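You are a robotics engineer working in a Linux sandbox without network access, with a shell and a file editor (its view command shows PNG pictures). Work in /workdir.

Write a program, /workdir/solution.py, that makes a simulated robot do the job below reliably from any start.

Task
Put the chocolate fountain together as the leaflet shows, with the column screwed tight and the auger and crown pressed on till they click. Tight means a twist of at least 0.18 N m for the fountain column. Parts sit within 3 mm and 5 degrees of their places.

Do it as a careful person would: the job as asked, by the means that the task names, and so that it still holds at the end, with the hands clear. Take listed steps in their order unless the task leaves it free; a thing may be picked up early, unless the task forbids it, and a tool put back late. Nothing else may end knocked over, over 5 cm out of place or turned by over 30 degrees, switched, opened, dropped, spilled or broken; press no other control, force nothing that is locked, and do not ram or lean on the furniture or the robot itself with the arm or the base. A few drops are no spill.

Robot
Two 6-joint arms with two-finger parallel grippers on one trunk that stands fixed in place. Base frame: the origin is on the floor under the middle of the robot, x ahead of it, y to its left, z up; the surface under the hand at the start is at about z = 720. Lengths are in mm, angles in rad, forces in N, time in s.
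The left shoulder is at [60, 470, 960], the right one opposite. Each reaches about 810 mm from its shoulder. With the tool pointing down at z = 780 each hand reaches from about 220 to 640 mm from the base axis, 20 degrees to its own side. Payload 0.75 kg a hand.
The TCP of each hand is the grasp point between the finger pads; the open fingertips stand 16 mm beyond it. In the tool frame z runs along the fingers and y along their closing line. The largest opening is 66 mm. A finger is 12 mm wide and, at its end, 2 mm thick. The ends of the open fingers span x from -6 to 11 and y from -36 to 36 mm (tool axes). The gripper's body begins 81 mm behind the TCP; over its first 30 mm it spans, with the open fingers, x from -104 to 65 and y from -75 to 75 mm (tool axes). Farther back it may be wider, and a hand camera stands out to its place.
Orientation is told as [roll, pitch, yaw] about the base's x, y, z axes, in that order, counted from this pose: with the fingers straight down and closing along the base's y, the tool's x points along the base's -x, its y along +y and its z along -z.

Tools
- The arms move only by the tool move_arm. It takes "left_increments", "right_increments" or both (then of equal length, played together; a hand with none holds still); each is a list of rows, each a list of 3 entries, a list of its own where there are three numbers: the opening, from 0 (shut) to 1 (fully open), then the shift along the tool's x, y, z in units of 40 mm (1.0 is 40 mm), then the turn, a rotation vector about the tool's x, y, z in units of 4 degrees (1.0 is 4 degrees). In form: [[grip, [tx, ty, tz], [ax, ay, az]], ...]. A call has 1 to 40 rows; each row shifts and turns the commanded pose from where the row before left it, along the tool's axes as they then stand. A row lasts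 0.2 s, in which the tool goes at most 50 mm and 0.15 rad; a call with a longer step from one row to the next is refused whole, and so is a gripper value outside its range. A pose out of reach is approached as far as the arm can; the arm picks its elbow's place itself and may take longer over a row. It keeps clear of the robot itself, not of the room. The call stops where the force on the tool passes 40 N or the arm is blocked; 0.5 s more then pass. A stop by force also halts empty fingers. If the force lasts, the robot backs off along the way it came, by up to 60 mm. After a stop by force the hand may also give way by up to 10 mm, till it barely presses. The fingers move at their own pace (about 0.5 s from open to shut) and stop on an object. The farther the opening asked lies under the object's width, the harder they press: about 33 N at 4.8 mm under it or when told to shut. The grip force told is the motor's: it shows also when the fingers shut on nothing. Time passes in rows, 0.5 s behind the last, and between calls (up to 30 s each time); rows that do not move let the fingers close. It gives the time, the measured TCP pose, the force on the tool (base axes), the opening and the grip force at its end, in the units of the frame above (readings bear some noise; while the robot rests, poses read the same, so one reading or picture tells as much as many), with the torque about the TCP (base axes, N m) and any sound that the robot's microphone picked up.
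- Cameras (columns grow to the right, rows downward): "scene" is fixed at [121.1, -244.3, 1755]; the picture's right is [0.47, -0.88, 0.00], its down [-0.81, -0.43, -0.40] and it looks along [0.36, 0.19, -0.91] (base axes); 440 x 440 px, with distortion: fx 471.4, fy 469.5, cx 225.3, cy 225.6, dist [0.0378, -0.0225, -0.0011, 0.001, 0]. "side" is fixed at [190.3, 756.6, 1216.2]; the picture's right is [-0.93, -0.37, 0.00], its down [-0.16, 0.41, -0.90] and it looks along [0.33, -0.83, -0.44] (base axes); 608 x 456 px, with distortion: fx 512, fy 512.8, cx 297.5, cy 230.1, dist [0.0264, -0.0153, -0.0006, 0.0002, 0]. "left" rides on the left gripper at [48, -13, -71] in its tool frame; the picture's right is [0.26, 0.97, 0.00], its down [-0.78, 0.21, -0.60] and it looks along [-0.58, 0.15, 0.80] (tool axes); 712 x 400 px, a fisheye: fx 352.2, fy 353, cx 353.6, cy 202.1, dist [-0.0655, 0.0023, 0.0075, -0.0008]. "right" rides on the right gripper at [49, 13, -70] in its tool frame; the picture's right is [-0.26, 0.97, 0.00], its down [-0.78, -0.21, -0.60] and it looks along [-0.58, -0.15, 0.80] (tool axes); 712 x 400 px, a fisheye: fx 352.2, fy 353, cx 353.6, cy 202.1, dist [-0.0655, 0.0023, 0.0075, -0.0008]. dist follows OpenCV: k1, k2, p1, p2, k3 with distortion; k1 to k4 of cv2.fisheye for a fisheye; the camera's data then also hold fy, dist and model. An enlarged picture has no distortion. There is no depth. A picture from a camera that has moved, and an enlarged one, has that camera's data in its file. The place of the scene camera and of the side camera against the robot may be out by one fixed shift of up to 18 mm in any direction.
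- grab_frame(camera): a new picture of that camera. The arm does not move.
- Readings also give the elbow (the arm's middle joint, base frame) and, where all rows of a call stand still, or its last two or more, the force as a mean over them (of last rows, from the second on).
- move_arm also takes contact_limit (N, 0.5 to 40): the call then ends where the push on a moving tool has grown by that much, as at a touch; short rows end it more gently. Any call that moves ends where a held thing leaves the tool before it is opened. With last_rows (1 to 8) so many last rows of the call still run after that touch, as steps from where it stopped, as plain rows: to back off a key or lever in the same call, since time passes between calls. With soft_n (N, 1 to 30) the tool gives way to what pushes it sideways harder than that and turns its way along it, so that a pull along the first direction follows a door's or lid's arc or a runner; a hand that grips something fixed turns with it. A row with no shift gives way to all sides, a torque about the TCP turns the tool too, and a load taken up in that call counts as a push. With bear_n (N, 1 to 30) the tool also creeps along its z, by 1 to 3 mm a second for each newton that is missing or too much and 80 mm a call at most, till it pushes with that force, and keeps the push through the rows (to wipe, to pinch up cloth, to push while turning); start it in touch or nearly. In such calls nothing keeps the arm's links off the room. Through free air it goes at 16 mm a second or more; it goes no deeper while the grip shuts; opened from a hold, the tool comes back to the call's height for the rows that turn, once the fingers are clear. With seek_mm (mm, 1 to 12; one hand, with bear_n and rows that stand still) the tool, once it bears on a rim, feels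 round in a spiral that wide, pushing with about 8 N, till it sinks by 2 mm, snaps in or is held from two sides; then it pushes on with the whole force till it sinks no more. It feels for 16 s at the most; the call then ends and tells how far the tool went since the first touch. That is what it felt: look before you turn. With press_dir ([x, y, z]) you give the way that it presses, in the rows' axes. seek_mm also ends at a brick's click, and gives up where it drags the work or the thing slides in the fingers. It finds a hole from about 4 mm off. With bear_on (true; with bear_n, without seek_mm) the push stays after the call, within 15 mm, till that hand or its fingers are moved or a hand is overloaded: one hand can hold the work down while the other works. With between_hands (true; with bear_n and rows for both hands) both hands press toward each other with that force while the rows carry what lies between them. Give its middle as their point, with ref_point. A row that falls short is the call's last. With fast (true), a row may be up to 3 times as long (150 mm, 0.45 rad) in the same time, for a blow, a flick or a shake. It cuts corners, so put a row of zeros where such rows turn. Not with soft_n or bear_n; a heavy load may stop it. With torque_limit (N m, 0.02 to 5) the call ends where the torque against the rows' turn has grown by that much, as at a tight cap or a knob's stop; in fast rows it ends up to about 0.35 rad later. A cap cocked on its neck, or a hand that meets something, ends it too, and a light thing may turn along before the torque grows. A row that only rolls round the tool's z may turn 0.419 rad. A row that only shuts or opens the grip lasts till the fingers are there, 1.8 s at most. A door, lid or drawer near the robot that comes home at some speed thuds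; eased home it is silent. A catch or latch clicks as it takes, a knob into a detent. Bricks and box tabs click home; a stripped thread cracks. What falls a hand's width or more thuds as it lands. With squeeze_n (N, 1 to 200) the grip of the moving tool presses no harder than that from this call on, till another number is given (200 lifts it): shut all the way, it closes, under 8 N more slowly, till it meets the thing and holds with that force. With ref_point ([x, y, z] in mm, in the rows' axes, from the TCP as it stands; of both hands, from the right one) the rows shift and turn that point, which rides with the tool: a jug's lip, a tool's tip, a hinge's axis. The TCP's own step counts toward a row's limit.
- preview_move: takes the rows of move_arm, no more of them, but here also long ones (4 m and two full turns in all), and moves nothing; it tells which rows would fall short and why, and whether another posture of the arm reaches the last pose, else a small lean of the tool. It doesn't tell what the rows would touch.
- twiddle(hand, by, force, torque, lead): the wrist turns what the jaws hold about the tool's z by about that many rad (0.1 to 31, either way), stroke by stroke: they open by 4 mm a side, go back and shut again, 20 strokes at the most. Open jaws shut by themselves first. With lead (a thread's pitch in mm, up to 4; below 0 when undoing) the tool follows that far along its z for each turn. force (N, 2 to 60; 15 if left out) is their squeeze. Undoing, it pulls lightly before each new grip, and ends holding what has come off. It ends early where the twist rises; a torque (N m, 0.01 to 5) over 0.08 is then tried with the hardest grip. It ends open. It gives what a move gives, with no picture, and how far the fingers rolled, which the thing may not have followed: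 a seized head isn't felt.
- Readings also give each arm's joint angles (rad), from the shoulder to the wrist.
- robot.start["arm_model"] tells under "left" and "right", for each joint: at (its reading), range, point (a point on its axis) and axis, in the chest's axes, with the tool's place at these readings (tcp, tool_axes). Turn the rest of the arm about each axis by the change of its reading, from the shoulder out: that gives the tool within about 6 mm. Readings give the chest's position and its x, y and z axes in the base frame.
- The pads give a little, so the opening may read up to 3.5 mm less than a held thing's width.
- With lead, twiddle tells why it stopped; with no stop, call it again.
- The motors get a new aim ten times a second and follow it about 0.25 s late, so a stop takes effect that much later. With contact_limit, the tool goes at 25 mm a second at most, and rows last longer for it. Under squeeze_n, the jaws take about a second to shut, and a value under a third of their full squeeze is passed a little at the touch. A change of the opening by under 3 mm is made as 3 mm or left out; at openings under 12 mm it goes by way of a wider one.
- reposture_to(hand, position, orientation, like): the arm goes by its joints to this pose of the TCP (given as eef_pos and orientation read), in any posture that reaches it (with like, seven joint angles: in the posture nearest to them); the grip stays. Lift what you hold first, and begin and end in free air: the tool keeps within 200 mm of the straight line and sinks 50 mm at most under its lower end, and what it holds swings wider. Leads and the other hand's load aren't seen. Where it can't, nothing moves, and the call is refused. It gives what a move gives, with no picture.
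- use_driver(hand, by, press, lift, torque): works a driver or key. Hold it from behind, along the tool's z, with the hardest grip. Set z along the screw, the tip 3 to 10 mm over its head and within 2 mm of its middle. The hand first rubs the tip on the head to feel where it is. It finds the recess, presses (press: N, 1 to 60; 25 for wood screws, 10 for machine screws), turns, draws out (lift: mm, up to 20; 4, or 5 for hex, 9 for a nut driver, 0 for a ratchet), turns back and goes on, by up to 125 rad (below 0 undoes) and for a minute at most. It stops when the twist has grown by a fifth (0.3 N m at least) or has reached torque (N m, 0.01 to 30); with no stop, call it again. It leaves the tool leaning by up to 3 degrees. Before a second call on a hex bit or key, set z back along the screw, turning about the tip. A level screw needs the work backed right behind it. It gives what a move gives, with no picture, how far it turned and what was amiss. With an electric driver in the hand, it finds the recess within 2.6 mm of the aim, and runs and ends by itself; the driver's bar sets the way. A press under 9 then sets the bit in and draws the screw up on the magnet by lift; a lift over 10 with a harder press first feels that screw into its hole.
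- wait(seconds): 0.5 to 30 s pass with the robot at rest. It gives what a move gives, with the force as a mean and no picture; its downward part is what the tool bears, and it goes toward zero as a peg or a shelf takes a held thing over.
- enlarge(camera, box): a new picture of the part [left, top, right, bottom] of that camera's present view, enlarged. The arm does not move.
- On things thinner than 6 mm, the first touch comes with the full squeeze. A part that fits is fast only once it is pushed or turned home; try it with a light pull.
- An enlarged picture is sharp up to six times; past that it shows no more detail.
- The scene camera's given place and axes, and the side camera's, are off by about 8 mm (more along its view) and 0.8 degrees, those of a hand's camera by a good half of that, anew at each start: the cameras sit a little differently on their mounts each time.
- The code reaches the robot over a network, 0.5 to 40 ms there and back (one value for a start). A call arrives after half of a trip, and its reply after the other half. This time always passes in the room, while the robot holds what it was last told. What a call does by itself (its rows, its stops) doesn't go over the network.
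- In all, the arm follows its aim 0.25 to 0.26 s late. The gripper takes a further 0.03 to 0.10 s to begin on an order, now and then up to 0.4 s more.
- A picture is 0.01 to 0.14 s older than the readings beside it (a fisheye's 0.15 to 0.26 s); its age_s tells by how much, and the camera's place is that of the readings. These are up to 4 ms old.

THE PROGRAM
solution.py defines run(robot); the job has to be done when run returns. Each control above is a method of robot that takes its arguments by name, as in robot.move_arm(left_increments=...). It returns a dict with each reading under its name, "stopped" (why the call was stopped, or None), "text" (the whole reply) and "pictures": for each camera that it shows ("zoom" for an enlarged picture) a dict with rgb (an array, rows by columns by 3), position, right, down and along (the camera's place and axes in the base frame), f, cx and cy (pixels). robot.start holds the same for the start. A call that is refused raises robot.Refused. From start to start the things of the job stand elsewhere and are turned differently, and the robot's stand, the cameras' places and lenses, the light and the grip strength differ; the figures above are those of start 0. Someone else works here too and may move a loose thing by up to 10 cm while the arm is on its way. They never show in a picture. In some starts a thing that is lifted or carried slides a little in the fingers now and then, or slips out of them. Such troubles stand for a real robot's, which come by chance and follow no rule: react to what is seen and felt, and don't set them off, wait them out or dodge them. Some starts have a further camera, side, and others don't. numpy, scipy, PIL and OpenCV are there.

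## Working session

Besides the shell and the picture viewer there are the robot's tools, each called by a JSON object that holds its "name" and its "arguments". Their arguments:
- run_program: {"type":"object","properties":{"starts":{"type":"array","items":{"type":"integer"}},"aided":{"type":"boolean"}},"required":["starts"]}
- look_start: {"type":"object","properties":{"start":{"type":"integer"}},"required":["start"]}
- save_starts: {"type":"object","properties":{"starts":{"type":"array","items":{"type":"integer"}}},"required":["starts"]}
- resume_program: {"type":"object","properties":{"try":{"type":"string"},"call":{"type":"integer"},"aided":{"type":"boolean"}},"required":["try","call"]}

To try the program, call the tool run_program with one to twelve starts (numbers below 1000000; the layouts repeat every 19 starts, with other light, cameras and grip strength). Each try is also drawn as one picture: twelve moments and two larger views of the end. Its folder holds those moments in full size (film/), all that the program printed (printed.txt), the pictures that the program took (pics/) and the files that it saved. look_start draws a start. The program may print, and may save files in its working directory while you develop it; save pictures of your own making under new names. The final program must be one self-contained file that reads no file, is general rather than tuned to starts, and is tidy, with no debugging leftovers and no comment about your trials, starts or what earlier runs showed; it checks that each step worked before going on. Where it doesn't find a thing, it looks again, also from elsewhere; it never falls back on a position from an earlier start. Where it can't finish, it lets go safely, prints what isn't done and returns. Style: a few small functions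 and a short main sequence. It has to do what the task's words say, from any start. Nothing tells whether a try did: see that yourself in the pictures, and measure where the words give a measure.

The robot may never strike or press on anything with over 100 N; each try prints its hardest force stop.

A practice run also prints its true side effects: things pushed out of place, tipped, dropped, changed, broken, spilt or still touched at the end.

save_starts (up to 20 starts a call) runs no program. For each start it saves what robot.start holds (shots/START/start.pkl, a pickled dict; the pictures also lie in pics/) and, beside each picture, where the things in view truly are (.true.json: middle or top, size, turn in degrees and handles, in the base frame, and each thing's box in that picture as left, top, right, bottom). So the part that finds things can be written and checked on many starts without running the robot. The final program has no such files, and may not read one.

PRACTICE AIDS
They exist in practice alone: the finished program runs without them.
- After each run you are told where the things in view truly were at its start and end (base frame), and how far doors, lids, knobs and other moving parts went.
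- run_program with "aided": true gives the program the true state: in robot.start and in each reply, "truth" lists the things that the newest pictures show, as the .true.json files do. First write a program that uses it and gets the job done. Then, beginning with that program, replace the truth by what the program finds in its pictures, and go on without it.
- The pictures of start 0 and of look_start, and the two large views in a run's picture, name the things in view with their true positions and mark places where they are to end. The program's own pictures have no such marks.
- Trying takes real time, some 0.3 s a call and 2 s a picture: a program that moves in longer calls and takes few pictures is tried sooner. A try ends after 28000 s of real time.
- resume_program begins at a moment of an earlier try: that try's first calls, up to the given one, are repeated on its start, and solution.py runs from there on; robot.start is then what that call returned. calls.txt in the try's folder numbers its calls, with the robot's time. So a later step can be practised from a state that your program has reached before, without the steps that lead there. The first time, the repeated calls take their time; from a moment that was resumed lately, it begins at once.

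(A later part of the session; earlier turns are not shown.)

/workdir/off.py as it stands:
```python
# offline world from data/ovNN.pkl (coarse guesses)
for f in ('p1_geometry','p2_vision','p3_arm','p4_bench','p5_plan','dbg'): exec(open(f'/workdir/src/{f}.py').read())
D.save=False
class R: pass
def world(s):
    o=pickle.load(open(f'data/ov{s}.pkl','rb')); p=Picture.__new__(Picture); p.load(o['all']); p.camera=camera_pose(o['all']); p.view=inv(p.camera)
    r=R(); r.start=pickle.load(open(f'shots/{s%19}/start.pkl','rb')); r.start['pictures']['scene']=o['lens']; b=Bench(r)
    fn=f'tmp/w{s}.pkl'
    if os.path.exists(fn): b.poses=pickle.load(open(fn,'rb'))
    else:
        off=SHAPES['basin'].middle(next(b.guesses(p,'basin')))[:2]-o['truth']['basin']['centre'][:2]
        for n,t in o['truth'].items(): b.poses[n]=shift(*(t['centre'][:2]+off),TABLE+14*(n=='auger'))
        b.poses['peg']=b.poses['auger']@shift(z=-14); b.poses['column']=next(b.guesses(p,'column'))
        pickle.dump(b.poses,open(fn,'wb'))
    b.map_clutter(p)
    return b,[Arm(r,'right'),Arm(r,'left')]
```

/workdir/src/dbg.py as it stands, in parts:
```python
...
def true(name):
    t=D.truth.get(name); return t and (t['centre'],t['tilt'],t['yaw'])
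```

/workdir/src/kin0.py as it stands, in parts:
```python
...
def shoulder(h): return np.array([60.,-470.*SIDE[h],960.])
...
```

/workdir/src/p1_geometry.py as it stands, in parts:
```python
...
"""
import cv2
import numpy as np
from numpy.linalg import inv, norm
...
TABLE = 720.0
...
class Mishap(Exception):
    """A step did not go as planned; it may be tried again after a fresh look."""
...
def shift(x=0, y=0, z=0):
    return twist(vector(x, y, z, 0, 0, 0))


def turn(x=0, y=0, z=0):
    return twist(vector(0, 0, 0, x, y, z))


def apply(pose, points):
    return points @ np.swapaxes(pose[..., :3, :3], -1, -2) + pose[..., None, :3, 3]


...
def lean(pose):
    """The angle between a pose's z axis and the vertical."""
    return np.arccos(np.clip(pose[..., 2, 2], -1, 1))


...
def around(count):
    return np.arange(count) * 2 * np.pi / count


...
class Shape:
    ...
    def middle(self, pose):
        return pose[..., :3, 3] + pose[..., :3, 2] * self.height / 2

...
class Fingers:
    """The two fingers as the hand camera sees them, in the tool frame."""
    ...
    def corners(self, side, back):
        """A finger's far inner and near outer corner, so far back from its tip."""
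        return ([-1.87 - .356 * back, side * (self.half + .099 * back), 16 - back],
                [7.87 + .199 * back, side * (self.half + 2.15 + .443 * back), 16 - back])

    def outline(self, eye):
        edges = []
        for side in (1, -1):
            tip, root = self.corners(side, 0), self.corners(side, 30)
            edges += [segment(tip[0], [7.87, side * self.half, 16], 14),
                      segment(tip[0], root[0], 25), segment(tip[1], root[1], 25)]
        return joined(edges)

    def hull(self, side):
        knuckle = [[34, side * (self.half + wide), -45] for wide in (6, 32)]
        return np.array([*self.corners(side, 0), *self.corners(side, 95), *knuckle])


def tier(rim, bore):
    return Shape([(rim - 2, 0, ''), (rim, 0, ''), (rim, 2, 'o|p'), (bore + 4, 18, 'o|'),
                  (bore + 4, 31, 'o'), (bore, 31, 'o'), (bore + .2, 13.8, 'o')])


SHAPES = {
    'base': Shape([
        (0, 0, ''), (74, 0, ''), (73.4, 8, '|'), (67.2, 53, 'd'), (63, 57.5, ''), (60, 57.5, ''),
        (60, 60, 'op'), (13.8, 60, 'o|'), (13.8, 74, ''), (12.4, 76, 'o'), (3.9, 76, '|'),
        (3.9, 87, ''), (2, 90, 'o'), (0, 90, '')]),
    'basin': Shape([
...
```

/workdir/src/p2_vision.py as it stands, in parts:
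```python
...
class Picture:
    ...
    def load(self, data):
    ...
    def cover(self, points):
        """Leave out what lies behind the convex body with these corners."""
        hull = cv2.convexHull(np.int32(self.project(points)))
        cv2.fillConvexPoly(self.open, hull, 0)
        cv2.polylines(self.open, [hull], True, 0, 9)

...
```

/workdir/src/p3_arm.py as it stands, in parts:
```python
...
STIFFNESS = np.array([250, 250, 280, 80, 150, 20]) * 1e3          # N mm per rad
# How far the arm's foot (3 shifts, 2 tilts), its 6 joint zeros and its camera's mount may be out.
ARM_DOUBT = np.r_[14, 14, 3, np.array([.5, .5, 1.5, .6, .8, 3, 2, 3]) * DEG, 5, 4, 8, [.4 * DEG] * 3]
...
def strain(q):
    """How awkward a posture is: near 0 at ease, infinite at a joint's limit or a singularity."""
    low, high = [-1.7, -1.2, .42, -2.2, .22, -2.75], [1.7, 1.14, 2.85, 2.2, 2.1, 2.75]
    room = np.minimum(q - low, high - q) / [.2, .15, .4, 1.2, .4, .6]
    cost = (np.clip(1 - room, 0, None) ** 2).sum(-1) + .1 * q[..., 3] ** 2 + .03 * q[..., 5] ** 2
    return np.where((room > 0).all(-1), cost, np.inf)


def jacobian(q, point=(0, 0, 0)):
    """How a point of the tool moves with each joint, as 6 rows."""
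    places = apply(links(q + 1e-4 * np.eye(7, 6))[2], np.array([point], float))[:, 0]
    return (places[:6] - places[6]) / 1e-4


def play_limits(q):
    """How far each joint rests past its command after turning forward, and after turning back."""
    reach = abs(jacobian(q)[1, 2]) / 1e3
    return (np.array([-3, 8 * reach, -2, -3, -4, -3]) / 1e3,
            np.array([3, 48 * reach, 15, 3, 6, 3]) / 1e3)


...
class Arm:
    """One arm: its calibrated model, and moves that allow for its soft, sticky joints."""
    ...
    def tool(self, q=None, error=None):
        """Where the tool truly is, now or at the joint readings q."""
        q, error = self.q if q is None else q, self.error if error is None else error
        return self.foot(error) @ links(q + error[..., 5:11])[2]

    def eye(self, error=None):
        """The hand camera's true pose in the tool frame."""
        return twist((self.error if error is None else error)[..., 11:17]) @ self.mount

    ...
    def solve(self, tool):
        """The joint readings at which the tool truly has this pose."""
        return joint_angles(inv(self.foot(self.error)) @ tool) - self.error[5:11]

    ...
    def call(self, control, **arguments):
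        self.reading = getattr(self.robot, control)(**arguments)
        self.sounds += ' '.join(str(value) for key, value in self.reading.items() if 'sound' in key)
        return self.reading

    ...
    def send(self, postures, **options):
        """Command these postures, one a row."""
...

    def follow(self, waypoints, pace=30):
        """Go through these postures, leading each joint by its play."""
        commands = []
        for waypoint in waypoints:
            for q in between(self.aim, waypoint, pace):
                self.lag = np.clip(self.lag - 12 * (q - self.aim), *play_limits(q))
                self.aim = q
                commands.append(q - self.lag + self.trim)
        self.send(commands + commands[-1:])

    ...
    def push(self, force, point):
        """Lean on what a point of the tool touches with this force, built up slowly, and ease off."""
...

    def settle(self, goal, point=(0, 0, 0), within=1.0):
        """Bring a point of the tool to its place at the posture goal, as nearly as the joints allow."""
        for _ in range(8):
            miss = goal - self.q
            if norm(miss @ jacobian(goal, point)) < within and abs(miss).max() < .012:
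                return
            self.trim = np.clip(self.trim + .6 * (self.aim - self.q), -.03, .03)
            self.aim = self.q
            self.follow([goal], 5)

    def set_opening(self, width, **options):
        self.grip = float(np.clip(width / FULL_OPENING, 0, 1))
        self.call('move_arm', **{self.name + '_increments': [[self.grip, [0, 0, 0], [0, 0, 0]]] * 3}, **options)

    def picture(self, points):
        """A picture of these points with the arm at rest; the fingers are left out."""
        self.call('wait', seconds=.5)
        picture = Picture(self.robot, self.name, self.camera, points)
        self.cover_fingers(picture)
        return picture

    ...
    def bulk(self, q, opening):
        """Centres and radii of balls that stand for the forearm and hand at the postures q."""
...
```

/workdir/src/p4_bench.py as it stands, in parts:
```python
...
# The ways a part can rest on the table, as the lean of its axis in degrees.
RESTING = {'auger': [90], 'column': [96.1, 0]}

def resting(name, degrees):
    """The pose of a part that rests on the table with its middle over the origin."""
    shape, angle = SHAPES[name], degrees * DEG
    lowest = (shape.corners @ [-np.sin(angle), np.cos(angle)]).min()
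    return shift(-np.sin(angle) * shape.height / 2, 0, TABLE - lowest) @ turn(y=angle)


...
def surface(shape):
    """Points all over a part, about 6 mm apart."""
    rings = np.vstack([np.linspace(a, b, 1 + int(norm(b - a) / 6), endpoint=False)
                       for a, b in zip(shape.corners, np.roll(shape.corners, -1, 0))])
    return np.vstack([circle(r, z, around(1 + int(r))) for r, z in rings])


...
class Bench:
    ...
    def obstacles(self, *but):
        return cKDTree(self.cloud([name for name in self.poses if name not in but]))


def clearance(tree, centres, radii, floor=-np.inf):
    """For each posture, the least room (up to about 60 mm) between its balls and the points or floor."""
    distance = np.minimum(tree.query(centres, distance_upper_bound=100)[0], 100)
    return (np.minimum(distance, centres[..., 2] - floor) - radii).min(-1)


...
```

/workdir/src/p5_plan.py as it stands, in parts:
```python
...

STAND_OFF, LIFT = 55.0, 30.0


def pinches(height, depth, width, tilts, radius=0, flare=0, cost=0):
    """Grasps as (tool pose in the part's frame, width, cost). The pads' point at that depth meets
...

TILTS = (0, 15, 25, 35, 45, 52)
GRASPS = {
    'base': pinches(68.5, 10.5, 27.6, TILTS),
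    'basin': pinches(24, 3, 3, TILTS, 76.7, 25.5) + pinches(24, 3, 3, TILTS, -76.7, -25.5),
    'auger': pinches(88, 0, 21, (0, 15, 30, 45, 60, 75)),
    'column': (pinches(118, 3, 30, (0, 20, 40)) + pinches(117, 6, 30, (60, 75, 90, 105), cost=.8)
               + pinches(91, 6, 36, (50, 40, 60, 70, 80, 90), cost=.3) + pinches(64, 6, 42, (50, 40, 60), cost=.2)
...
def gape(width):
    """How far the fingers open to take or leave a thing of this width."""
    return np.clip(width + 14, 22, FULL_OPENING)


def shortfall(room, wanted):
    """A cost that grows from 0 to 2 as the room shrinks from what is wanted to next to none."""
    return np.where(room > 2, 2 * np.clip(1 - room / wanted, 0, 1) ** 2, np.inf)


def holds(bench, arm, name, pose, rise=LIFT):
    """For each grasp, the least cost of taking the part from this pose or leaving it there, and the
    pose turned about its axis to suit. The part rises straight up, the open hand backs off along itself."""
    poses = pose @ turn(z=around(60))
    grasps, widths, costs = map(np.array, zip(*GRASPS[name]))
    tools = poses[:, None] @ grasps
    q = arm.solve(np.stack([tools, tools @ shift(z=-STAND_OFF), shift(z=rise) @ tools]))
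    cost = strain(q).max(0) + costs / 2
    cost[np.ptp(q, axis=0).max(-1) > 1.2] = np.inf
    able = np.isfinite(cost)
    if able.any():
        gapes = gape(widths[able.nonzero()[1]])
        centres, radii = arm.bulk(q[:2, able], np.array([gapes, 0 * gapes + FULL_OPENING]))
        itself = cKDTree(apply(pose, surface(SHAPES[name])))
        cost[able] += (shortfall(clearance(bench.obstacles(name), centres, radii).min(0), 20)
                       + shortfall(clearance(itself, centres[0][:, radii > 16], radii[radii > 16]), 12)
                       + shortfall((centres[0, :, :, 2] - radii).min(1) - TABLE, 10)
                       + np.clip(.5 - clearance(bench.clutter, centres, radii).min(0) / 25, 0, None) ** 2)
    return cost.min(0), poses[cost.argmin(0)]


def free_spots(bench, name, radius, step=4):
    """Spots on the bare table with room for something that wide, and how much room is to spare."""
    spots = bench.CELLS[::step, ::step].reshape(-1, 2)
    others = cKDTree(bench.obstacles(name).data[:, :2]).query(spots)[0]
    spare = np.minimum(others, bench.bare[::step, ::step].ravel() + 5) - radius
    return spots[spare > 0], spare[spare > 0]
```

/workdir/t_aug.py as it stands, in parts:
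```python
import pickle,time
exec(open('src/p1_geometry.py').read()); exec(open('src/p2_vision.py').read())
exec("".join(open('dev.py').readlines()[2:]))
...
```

View /workdir/tmp/a.png

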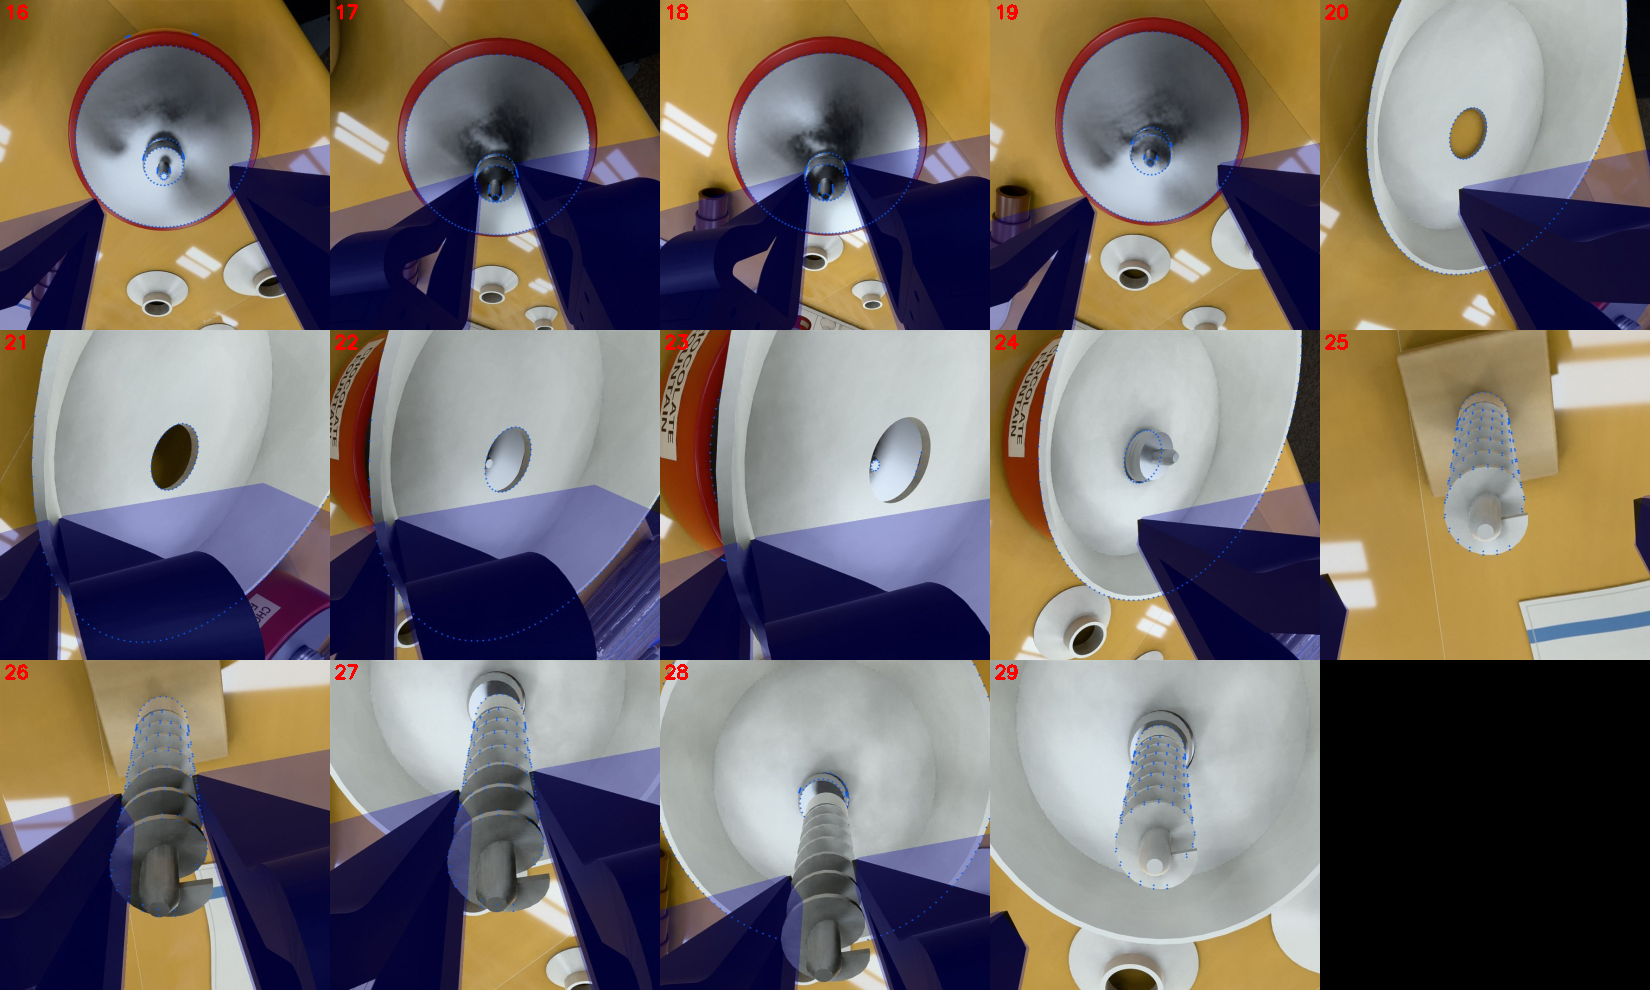

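```bash
cd /workdir
python3 - <<'EOF'
p='src/p3_arm.py'; s=open(p).read()
i=s.index('    def settle('); j=s.index('    def set_opening(')
s=s[:i]+'''    def miss(self, point):
        """How far a point of the tool is short of where it is meant to be."""
        return ((self.tool(self.aim) - self.tool()) @ np.r_[point, 1])[:3]

    def settle(self, point, within=.5):
        """Take out a point's sideways miss, by the waist and wrist alone, as they stick least."""
        for _ in range(6):
            miss = self.miss(point)[:2]
            if norm(miss) < within:
                return
            step = NIMBLE * np.linalg.lstsq(jacobian(self.aim, point)[:, :2].T * NIMBLE, .8 * miss, rcond=None)[0]
            step = np.clip(step, -.012, .012) * (abs(step) > .0007)
            self.trim = np.clip(self.trim + step, -.03, .03)
            self.lag = np.clip(self.lag - 6 * step, *play_limits(self.aim))
            self.send([self.aim - self.lag + self.trim] * 2)

'''+s[j:]
s=s.replace("# How far the arm's foot","NIMBLE = np.array([.2, 0, 0, 1, 1, 0])\n# How far the arm's foot")
s=s.replace("self.sounds += ' '.join(str(value) for key, value in self.reading.items() if 'sound' in key)","self.sounds += self.reading.get('heard') or ''")
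s=s.replace('''        for side in (1, -1):
            picture.cover(apply(inv(self.eye()), Fingers(self.opening).hull(side)))''','''        for hull in Fingers(self.opening).hulls():
            picture.cover(apply(inv(self.eye()), hull))''')
s=s.replace("def follow(self, waypoints, pace=30):","def follow(self, waypoints, pace=30, **options):").replace("self.send(commands + commands[-1:])","self.send(commands + commands[-1:], **options)")
open(p,'w').write(s)
p='src/p1_geometry.py'; s=open(p).read()
i=s.index('    def hull('); j=s.index('def tier(')
s=s[:i]+'''    def hulls(self):
        """The corners of each finger's blade and knuckle."""
        for side in (1, -1):
            knuckle = [[34, side * (self.half + wide), z] for wide in (6, 32) for z in (-45, -60)]
            yield np.array([*self.corners(side, 0), *self.corners(side, 95)])
            yield np.array([*self.corners(side, 42), *self.corners(side, 95), *knuckle])


'''+s[j:]
open(p,'w').write(s)
p='src/p5_plan.py'; s=open(p).read()
s=s.replace("TILTS = (0, 15, 25, 35, 45, 52)","TILTS = (0, 15, 25, 33, 40, 46, 52)")
i=s.index('def holds('); j=s.index('    poses = pose @')
s=s[:i]+'''def hold_costs(bench, arm, name, pose, rise=LIFT):
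    """The cost of taking a part from this pose, or leaving it there, for each spin about its axis and
    each grasp. The part rises straight up; the open hand backs off along itself."""
'''+s[j:]
s=s.replace("    poses = pose @ turn(z=around(60))\n","").replace("tools = poses[:, None] @ grasps","tools = (pose @ SPINS)[:, None] @ grasps")
s=s.replace("STAND_OFF, LIFT = 55.0, 30.0","STAND_OFF, LIFT = 55.0, 30.0\nSPINS = turn(z=around(60))\nRELAY_COST = 1.2\nLeg = namedtuple('Leg', 'cost arm grasp width start end')")
i=s.index('    return cost.min(0), poses')
s=s[:i]+'''    return cost


def best_leg(arms, name, start, start_costs, end, end_costs):
    """The cheapest way to carry a part in one grasp, given each arm's hold costs at both ends."""
    costs = start_costs.min(1) + end_costs.min(1)
    a, k = np.unravel_index(costs.argmin(), costs.shape)
    return Leg(costs[a, k], arms[a], *GRASPS[name][k][:2],
               start @ SPINS[start_costs[a, :, k].argmin()], end @ SPINS[end_costs[a, :, k].argmin()])


def stopovers(bench, name):
    """Poses on the bare table, well apart, in which a part could be set down, each with a cost."""
    shape, spots = SHAPES[name], bench.CELLS[::2, ::2].reshape(-1, 2)
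    room = np.minimum(cKDTree(bench.obstacles(name).data[:, :2]).query(spots)[0], bench.bare[::2, ::2].ravel())
    for degrees in RESTING.get(name, [0]):
        spare = room - (max(shape.height / 2, shape.radius) + 10 if degrees % 180 else shape.radius)
        costs = shortfall(spare - 6, 50) + (spots[:, 0] / 700) ** 4
        headings = turn(z=around(8 if degrees % 180 else 1))
        for _ in range(64 // len(headings)):
            best = costs.argmin()
            if np.isfinite(costs[best]):
                yield from ((pose, costs[best]) for pose in shift(*spots[best]) @ headings @ resting(name, degrees))
                costs[norm(spots - spots[best], axis=1) < (90 if degrees % 180 else 40)] = np.inf


def plan(bench, arms, name, seat, rise):
    """The next leg of a part's way, and whether it ends on the seat. Where no one grasp suits both
    ends, the part is first set down where it can be taken anew or by the other hand."""
    def end(pose, rise=LIFT):
        return pose, np.array([hold_costs(bench, arm, name, pose, rise) for arm in arms])

    here, there = end(bench.poses[name]), end(seat, rise)
    best = direct = best_leg(arms, name, *here, *there)
    for pose, cost in stopovers(bench, name):
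        if RELAY_COST + cost + here[1].min() + there[1].min() < best.cost:
            stop = end(pose)
            first = best_leg(arms, name, *here, *stop)
            total = RELAY_COST + cost + first.cost + best_leg(arms, name, *stop, *there).cost
            if total < best.cost:
                best = first._replace(cost=total)
    if not np.isfinite(best.cost):
        raise Mishap(f'no grasp takes the {name} to its place')
    return best, best is direct
'''
open(p,'w').write(s)
p='src/p1_geometry.py'; s=open(p).read()
s=s.replace("import cv2\n","from collections import namedtuple\n\nimport cv2\n")
open(p,'w').write(s)
EOF
cat > t_plan.py <<'EOF'
exec(open('off.py').read())
SEAT={'basin':60,'auger':76,'column':63.6,'large tier':97.6,'middle tier':125.6,'small tier':151.6,'crown':187.6}
def desc(l,n): 
    g=l.grasp; return '%s%d@%d'%(l.arm.name[0].upper(),round(np.degrees(np.arctan2(-g[0,2],-g[2,2]))),(g@[3,0,6,1])[2]) if n=='column' else '%s%d'%(l.arm.name[0].upper(),round(np.degrees(np.arcsin(-g[0,2]))))
for s in range(int(sys.argv[1]),int(sys.argv[2])):
    b,arms=world(s); out=[]; top=90; t0=time.time()
    for n in SEAT:
        seat=b.poses['base']@shift(z=SEAT[n]); o=n[:3]+':'
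        for _ in range(3):
            try: l,last=plan(b,arms,n,seat,top-SEAT[n]+8)
            except Mishap: o+='FAIL(%.1f,%.1f)'%(min(hold_costs(b,a,n,b.poses[n]).min() for a in arms),min(hold_costs(b,a,n,seat,top-SEAT[n]+8).min() for a in arms)); break
            o+=desc(l,n)+'(%.1f)'%l.cost+('' if last else '|' if lean(l.end)<.5 else '_'); b.poses[n]=l.end
            if last: break
        b.poses[n]=seat; top=max(top,SEAT[n]+SHAPES[n].height); out.append(o)
        if n=='column':
            c=np.array([hold_costs(b,a,n,seat,5) for a in arms]); k=(c<1.5).sum(1); out.append('screw:%d'%(6*k.max()))
    print(s,*out,round(time.time()-t0),flush=True)
EOF
export OMP_NUM_THREADS=1; python3 t_plan.py 19 29 > tmp/o1 & python3 t_plan.py 29 38 > tmp/o2; wait; cat tmp/o1 tmp/o2
```

```text
19 bas:R0(0.4) aug:R-30(0.3) col:R-60@64(0.9) screw:126 lar:R-25(0.9) mid:L-15(2.2)|R-25(0.8) sma:L0(2.1)|R-25(0.8) cro:L0(1.5)|R-25(0.3) 11
20 bas:R0(0.4) aug:R0(0.0) col:R-80@91(2.5) screw:324 lar:R-15(0.7) mid:R0(0.7) sma:L-25(2.1)|R0(0.6) cro:R0(0.0) 18
21 bas:R0(0.4) aug:R-15(0.2) col:R70@91(1.5) screw:300 lar:R-25(0.9) mid:L-40(1.8) sma:L-15(0.7) cro:L0(0.0) 2
22 bas:L0(0.4) aug:FAIL(0.0,0.0) col:R-50@64(2.3)|L50@64(0.5) screw:300 lar:L0(0.6) mid:L0(0.7) sma:FAIL(inf,0.6) cro:L0(0.0) 9
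23 bas:R0(0.4) aug:R-45(0.7) col:R-96@29(2.3)_R-50@64(0.5) screw:102 lar:R-40(1.3) mid:R-40(1.9) sma:L0(2.5)|R-40(1.2) cro:R-40(1.1) 12
24 bas:R0(0.4) aug:R-30(0.3) col:R80@91(2.1) screw:138 lar:R-25(0.9) mid:L-15(2.2)|R-25(0.8) sma:L0(2.1)|R-25(0.8) cro:R-33(0.8) 15
25 bas:R0(0.4) aug:R-30(0.3) col:R-96@29(2.2)_R-50@64(0.6) screw:114 lar:R-33(1.1) mid:L-33(3.2)|R-33(1.1) sma:L0(2.2)|R-33(1.0) cro:L0(1.7)|R-33(0.4) 18
26 bas:R0(0.4) aug:R-30(0.3) col:R-96@29(2.2)_R-50@64(0.6) screw:114 lar:L-40(1.3) mid:L46(1.4) sma:R-33(1.0) cro:L46(0.8) 9
27 bas:R0(0.4) aug:R0(0.0) col:R60@64(1.0) screw:318 lar:R-33(1.2) mid:R-33(1.3) sma:L-46(1.7) cro:L-46(0.9) 1
28 bas:L0(0.5) aug:R-60(2.2) col:R-96@29(2.8)_L60@64(0.8) screw:96 lar:L-40(1.3) mid:L-40(1.2) sma:L-40(1.2) cro:L46(0.8) 13
29 bas:R0(0.4) aug:R-15(0.1) col:R-126@28(4.0)_R-50@64(0.6) screw:306 lar:R-15(0.7) mid:L-33(2.6)|R-15(0.7) sma:L-15(2.0)|R-15(0.7) cro:L0(1.4)|R-15(0.1) 12
30 bas:R0(0.4) aug:R0(0.0) col:R60@64(0.9) screw:300 lar:R-33(1.1) mid:FAIL(inf,0.7) sma:L-33(1.0) cro:L-33(0.5) 2
31 bas:R0(0.4) aug:R-15(0.1) col:R141@27(4.1)_R-50@64(0.6) screw:288 lar:R-15(0.7) mid:FAIL(inf,0.7) sma:L-15(2.1)|R-15(0.7) cro:R-25(0.3) 13
32 bas:R0(0.4) aug:R-15(0.1) col:R-96@29(2.9)_R-50@64(0.6) screw:174 lar:R-33(1.3) mid:L-46(1.5) sma:L-46(1.4) cro:L-46(1.1) 6
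33 bas:R0(0.4) aug:R-45(0.8) col:FAIL(inf,0.4) screw:174 lar:L-15(0.8) mid:L-15(0.7) sma:L-40(1.7) cro:L-15(0.1) 1
34 bas:L0(0.4) aug:R-45(1.2) col:R-60@64(1.0) screw:108 lar:L-33(1.1) mid:L-33(1.2) sma:L-33(1.0) cro:L-33(0.5) 1
35 bas:R0(0.4) aug:R-15(0.1) col:R60@64(2.1) screw:180 lar:R-25(0.8) mid:R-15(0.8) sma:L-33(2.4)|R-15(0.7) cro:L-15(1.5)|R-15(0.1) 5
36 bas:R0(0.4) aug:R-30(0.3) col:R-96@29(2.6)_R-50@64(0.5) screw:114 lar:R-33(1.0) mid:L-40(1.4) sma:L-40(1.5) cro:L46(1.0) 11
37 bas:R0(0.4) aug:R-15(0.1) col:R-50@91(2.6) screw:300 lar:R0(0.6) mid:R-33(1.6) sma:L-15(2.0)|R0(0.6) cro:R-33(0.8) 2
```

```bash
cd /workdir && cat > t_why.py <<'EOF'
exec(open('off.py').read())
SEAT={'basin':60,'auger':76,'column':63.6,'large tier':97.6,'middle tier':125.6,'small tier':151.6,'crown':187.6}
for s,name,ai in ((22,'small tier',1),(30,'middle tier',0),(31,'middle tier',0),(31,'middle tier',1),(33,'column',0),(29,'column',0)):
    b,arms=world(s); arm=arms[ai]
    for n in SEAT:
        if n==name: break
        b.poses[n]=b.poses['base']@shift(z=SEAT[n])
    pose=b.poses[name]; print(s,name,arm.name,norm(SHAPES[name].middle(pose)[:2]-arm.shoulder[:2,3]))
    grasps, widths, costs = map(np.array, zip(*GRASPS[name]))
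    tools=(pose@SPINS)[:,None]@grasps
    q = arm.solve(np.stack([tools, tools @ shift(z=-STAND_OFF), shift(z=30) @ tools]))
    ok=np.isfinite(strain(q)); print(' reach',ok.sum((1,2)),ok.all(0).sum())
    able=ok[0]
    if able.any():
        g=gape(widths[able.nonzero()[1]]); c,r=arm.bulk(q[:2,able],np.array([g,0*g+66]))
        room=clearance(b.obstacles(name),c,r).min(0); its=clearance(cKDTree(apply(pose,surface(SHAPES[name]))),c[0][:,r>16],r[r>16]); tb=(c[0,:,:,2]-r).min(1)-TABLE
        m=np.minimum(np.minimum(room,its),tb)
        for i in np.argsort(-m)[:4]: print('  ',able.nonzero()[1][i],ok[:,able][:,i],'room %.0f self %.0f table %.0f'%(room[i],its[i],tb[i]),q[0,able][i],q[1,able][i][3:5])
EOF
python3 t_why.py
```

```text
22 small tier left 649.1760701073323
 reach [130 190 148] 125
   4 [ True  True  True] room -9 self 62 table 20 [-0.45  1.05  0.92 -0.18  0.75  0.39] [-0.18  0.75]
   3 [ True  True  True] room -10 self 62 table 19 [-0.45  0.97  1.14 -0.21  0.47  0.34] [-0.23  0.45]
   3 [ True  True  True] room -11 self 62 table 19 [-0.48  0.97  1.15 -0.06  0.45  0.09] [-0.07  0.43]
   4 [ True  True  True] room -11 self 62 table 20 [-0.55  1.09  0.84  0.3   0.85 -0.71] [0.31 0.86]
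30 middle tier right 702.3144879610558
 reach [27 97 50] 22
   2 [ True  True  True] room -1 self 59 table 19 [ 0.61  1.13  0.87  0.18  0.46 -0.26] [0.23 0.38]
   2 [ True  True  True] room -5 self 59 table 19 [ 0.63  1.13  0.87 -0.01  0.44  0.01] [-0.01  0.36]
   10 [ True  True  True] room -6 self 62 table 19 [0.58 1.13 0.88 0.36 0.47 2.62] [0.45 0.41]
   1 [ True  True  True] room -6 self 53 table 19 [ 0.55  1.13  0.93  0.73  0.42 -0.97] [0.92 0.38]
31 middle tier right 726.3381719282005
 reach [ 0 64 12] 0
31 middle tier left 738.5303920625068
 reach [ 0 46  0] 0
33 column right 717.4456495094245
 reach [10 51 32] 9
   40 [ True  True  True] room 21 self 56 table 0 [ 0.52  1.13  0.86 -0.06  0.49  1.98] [-0.08  0.41]
   33 [ True  True  True] room 18 self 45 table 0 [ 0.53  1.14  0.85 -0.08  0.5  -1.14] [-0.09  0.42]
   41 [ True  True  True] room 29 self 51 table -0 [0.42 1.13 0.93 0.69 0.44 1.22] [0.85 0.4 ]
   32 [ True  True  True] room 27 self 47 table -0 [ 0.43  1.13  0.93  0.68  0.44 -1.9 ] [0.84 0.39]
29 column right 719.7742771174863
 reach [23 51 33] 20
   42 [ True  True  True] room 16 self 49 table 14 [0.2  1.14 0.92 0.86 0.58 1.75] [0.97 0.56]
   42 [ True  True  True] room 16 self 49 table 11 [0.22 1.11 0.99 0.9  0.47 1.63] [1.04 0.45]
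   31 [ True  True  True] room 27 self 49 table 11 [ 0.22  1.11  0.98  0.87  0.48 -1.47] [1.01 0.46]
   31 [ True  True  True] room 26 self 49 table 8 [ 0.24  1.08  1.05  0.93  0.37 -1.61] [1.13 0.35]
```

```bash
cd /workdir && python3 -c "
import pickle,numpy as np
np.set_printoptions(precision=3,suppress=True)
s=pickle.load(open('shots/0/start.pkl','rb')); m=s['arm_model']['right']; print(np.array(m['range']).T)
"; python3 - <<'EOF'
p='/workdir/off.py'; s=open(p).read()
s=s.replace("    return b,[Arm(r,'right'),Arm(r,'left')]","    arms=[Arm(r,'right'),Arm(r,'left')]\n    for a in arms: a.error[:2]=b.poses['basin'][:2,3]-o['truth']['basin']['centre'][:2]\n    return b,arms")
open(p,'w').write(s)
EOF
ls runs/013_start27/film runs/013_start24/film
```

```text
[[-3.054 -1.815  0.     0.035 -3.054 -1.833 -3.054]
 [ 3.054  1.222  0.     3.107  3.054  2.199  3.054]]
runs/013_start24/film:
00_0s.png
01_6s.png
02_13s.png
03_28s.png
04_33s.png
05_39s.png
06_45s.png
07_50s.png
08_56s.png
09_67s.png
10_73s.png
11_75s.png

runs/013_start27/film:
00_0s.png
01_21s.png
02_33s.png
03_52s.png
04_64s.png
05_81s.png
06_93s.png
07_109s.png
08_123s.png
09_149s.png
10_167s.png
11_191s.png
```

View /workdir/runs/013_start24/film.png

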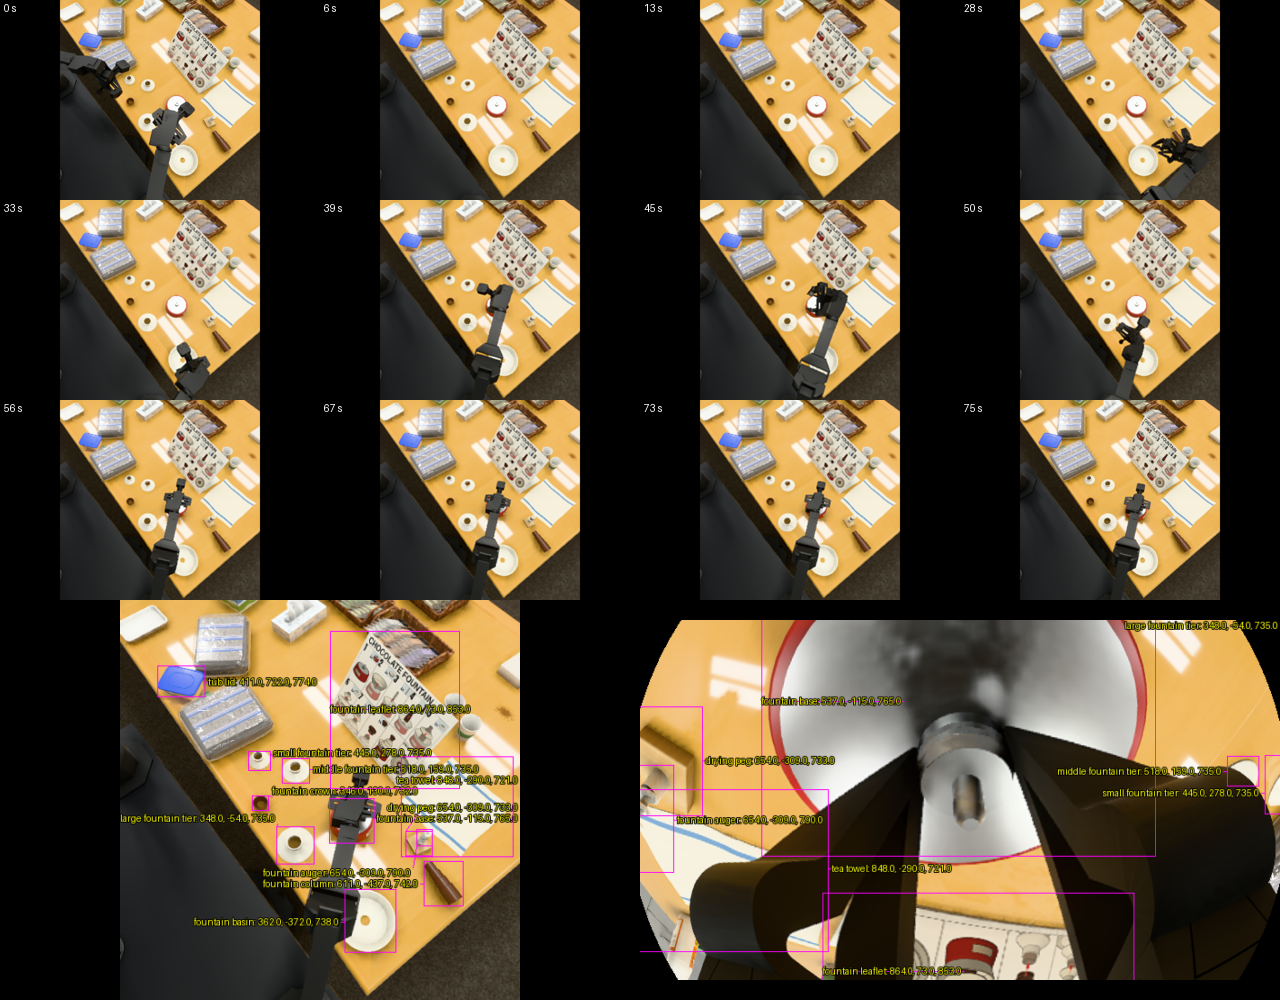

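```bash
cd /workdir && sed -i 's/\[1.7, 1.14, 2.85, 2.2, 2.1, 2.75\]/[1.7, 1.21, 2.85, 2.2, 2.1, 2.85]/; s/\[-1.7, -1.2, .42, -2.2, .22, -2.75\]/[-1.7, -1.2, .42, -2.2, .2, -2.85]/' src/p3_arm.py && sed -i "s/RESTING = {'auger': \[90\], 'column': \[96.1, 0\]}/RESTING = {'auger': [0, 90], 'column': [96.1, 0]}/" src/p4_bench.py && sed -i "s/    'auger': pinches(88, 0, 21, (0, 15, 30, 45, 60, 75)),/    'auger': pinches(88, 0, 21, (0, 15, 30, 45)) + pinches(80, 10, 21, (45, 60, 75), cost=.7),/" src/p5_plan.py; python3 t_plan.py 19 29 > tmp/o1 & python3 t_plan.py 29 38 > tmp/o2; wait; cat tmp/o1 tmp/o2 | grep -E "^(22|28|29|30|31|33|34) "; python3 -c "
import json,pickle,numpy as np
for s in range(0,19,3):
    a={t['name']:t['centre'] for t in json.load(open(f'shots/{s}/pics/000_scene.true.json'))['things']}
    o=pickle.load(open(f'data/ov{s+19}.pkl','rb'))['truth']; print(s,a.get('fountain base'),o['base']['centre'])
"
```

```text
22 bas:L0(0.4) aug:R-15(1.3)|L0(0.0) col:R-50@64(2.3)|L50@64(0.5) screw:312 lar:L0(0.6) mid:L0(0.7) sma:FAIL(inf,0.6) cro:L0(0.0) 10
28 bas:L0(0.4) aug:R-60(1.4) col:R-96@29(2.6)_L60@64(0.9) screw:96 lar:L-40(1.3) mid:L-40(1.2) sma:L-40(1.2) cro:L46(0.8) 11
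29 bas:R0(0.4) aug:R-15(0.2) col:R-126@28(3.4)_R-50@64(0.6) screw:312 lar:R-15(0.7) mid:L-33(2.5)|R-15(0.7) sma:L-15(2.0)|R0(0.6) cro:L0(1.4)|R-15(0.1) 14
30 bas:R0(0.4) aug:R-15(0.1) col:R60@64(0.8) screw:306 lar:R-25(0.8) mid:FAIL(inf,0.7) sma:L-33(1.0) cro:L-33(0.5) 2
31 bas:R0(0.4) aug:R0(0.1) col:R126@28(3.7)_R-50@64(0.6) screw:312 lar:R-15(0.7) mid:L-46(4.1)|R-15(0.7) sma:L0(2.1)|R-15(0.7) cro:R-15(0.2) 18
33 bas:R0(0.4) aug:R-45(0.7) col:R111@28(3.0)_R-50@64(0.6) screw:186 lar:L15(0.8) mid:L-15(0.7) sma:L-25(0.9) cro:L-15(0.1) 9
34 bas:L0(0.4) aug:R-45(0.8) col:R-50@64(0.8) screw:120 lar:L-33(1.1) mid:L-33(1.1) sma:L-33(1.0) cro:L-33(0.5) 2
0 [584.0, -120.0, 765.0] [584.0, -121.0, 765.0]
3 [507.0, 192.0, 765.0] [507.0, 192.0, 765.0]
6 [587.0, -95.0, 765.0] [587.0, -95.0, 765.0]
9 [611.0, 51.0, 765.0] [611.0, 51.0, 765.0]
12 [530.0, -178.0, 765.0] [530.0, -178.0, 765.0]
15 [548.0, 33.0, 765.0] [548.0, 33.0, 765.0]
18 [533.0, -233.0, 765.0] [533.0, -233.0, 765.0]
```

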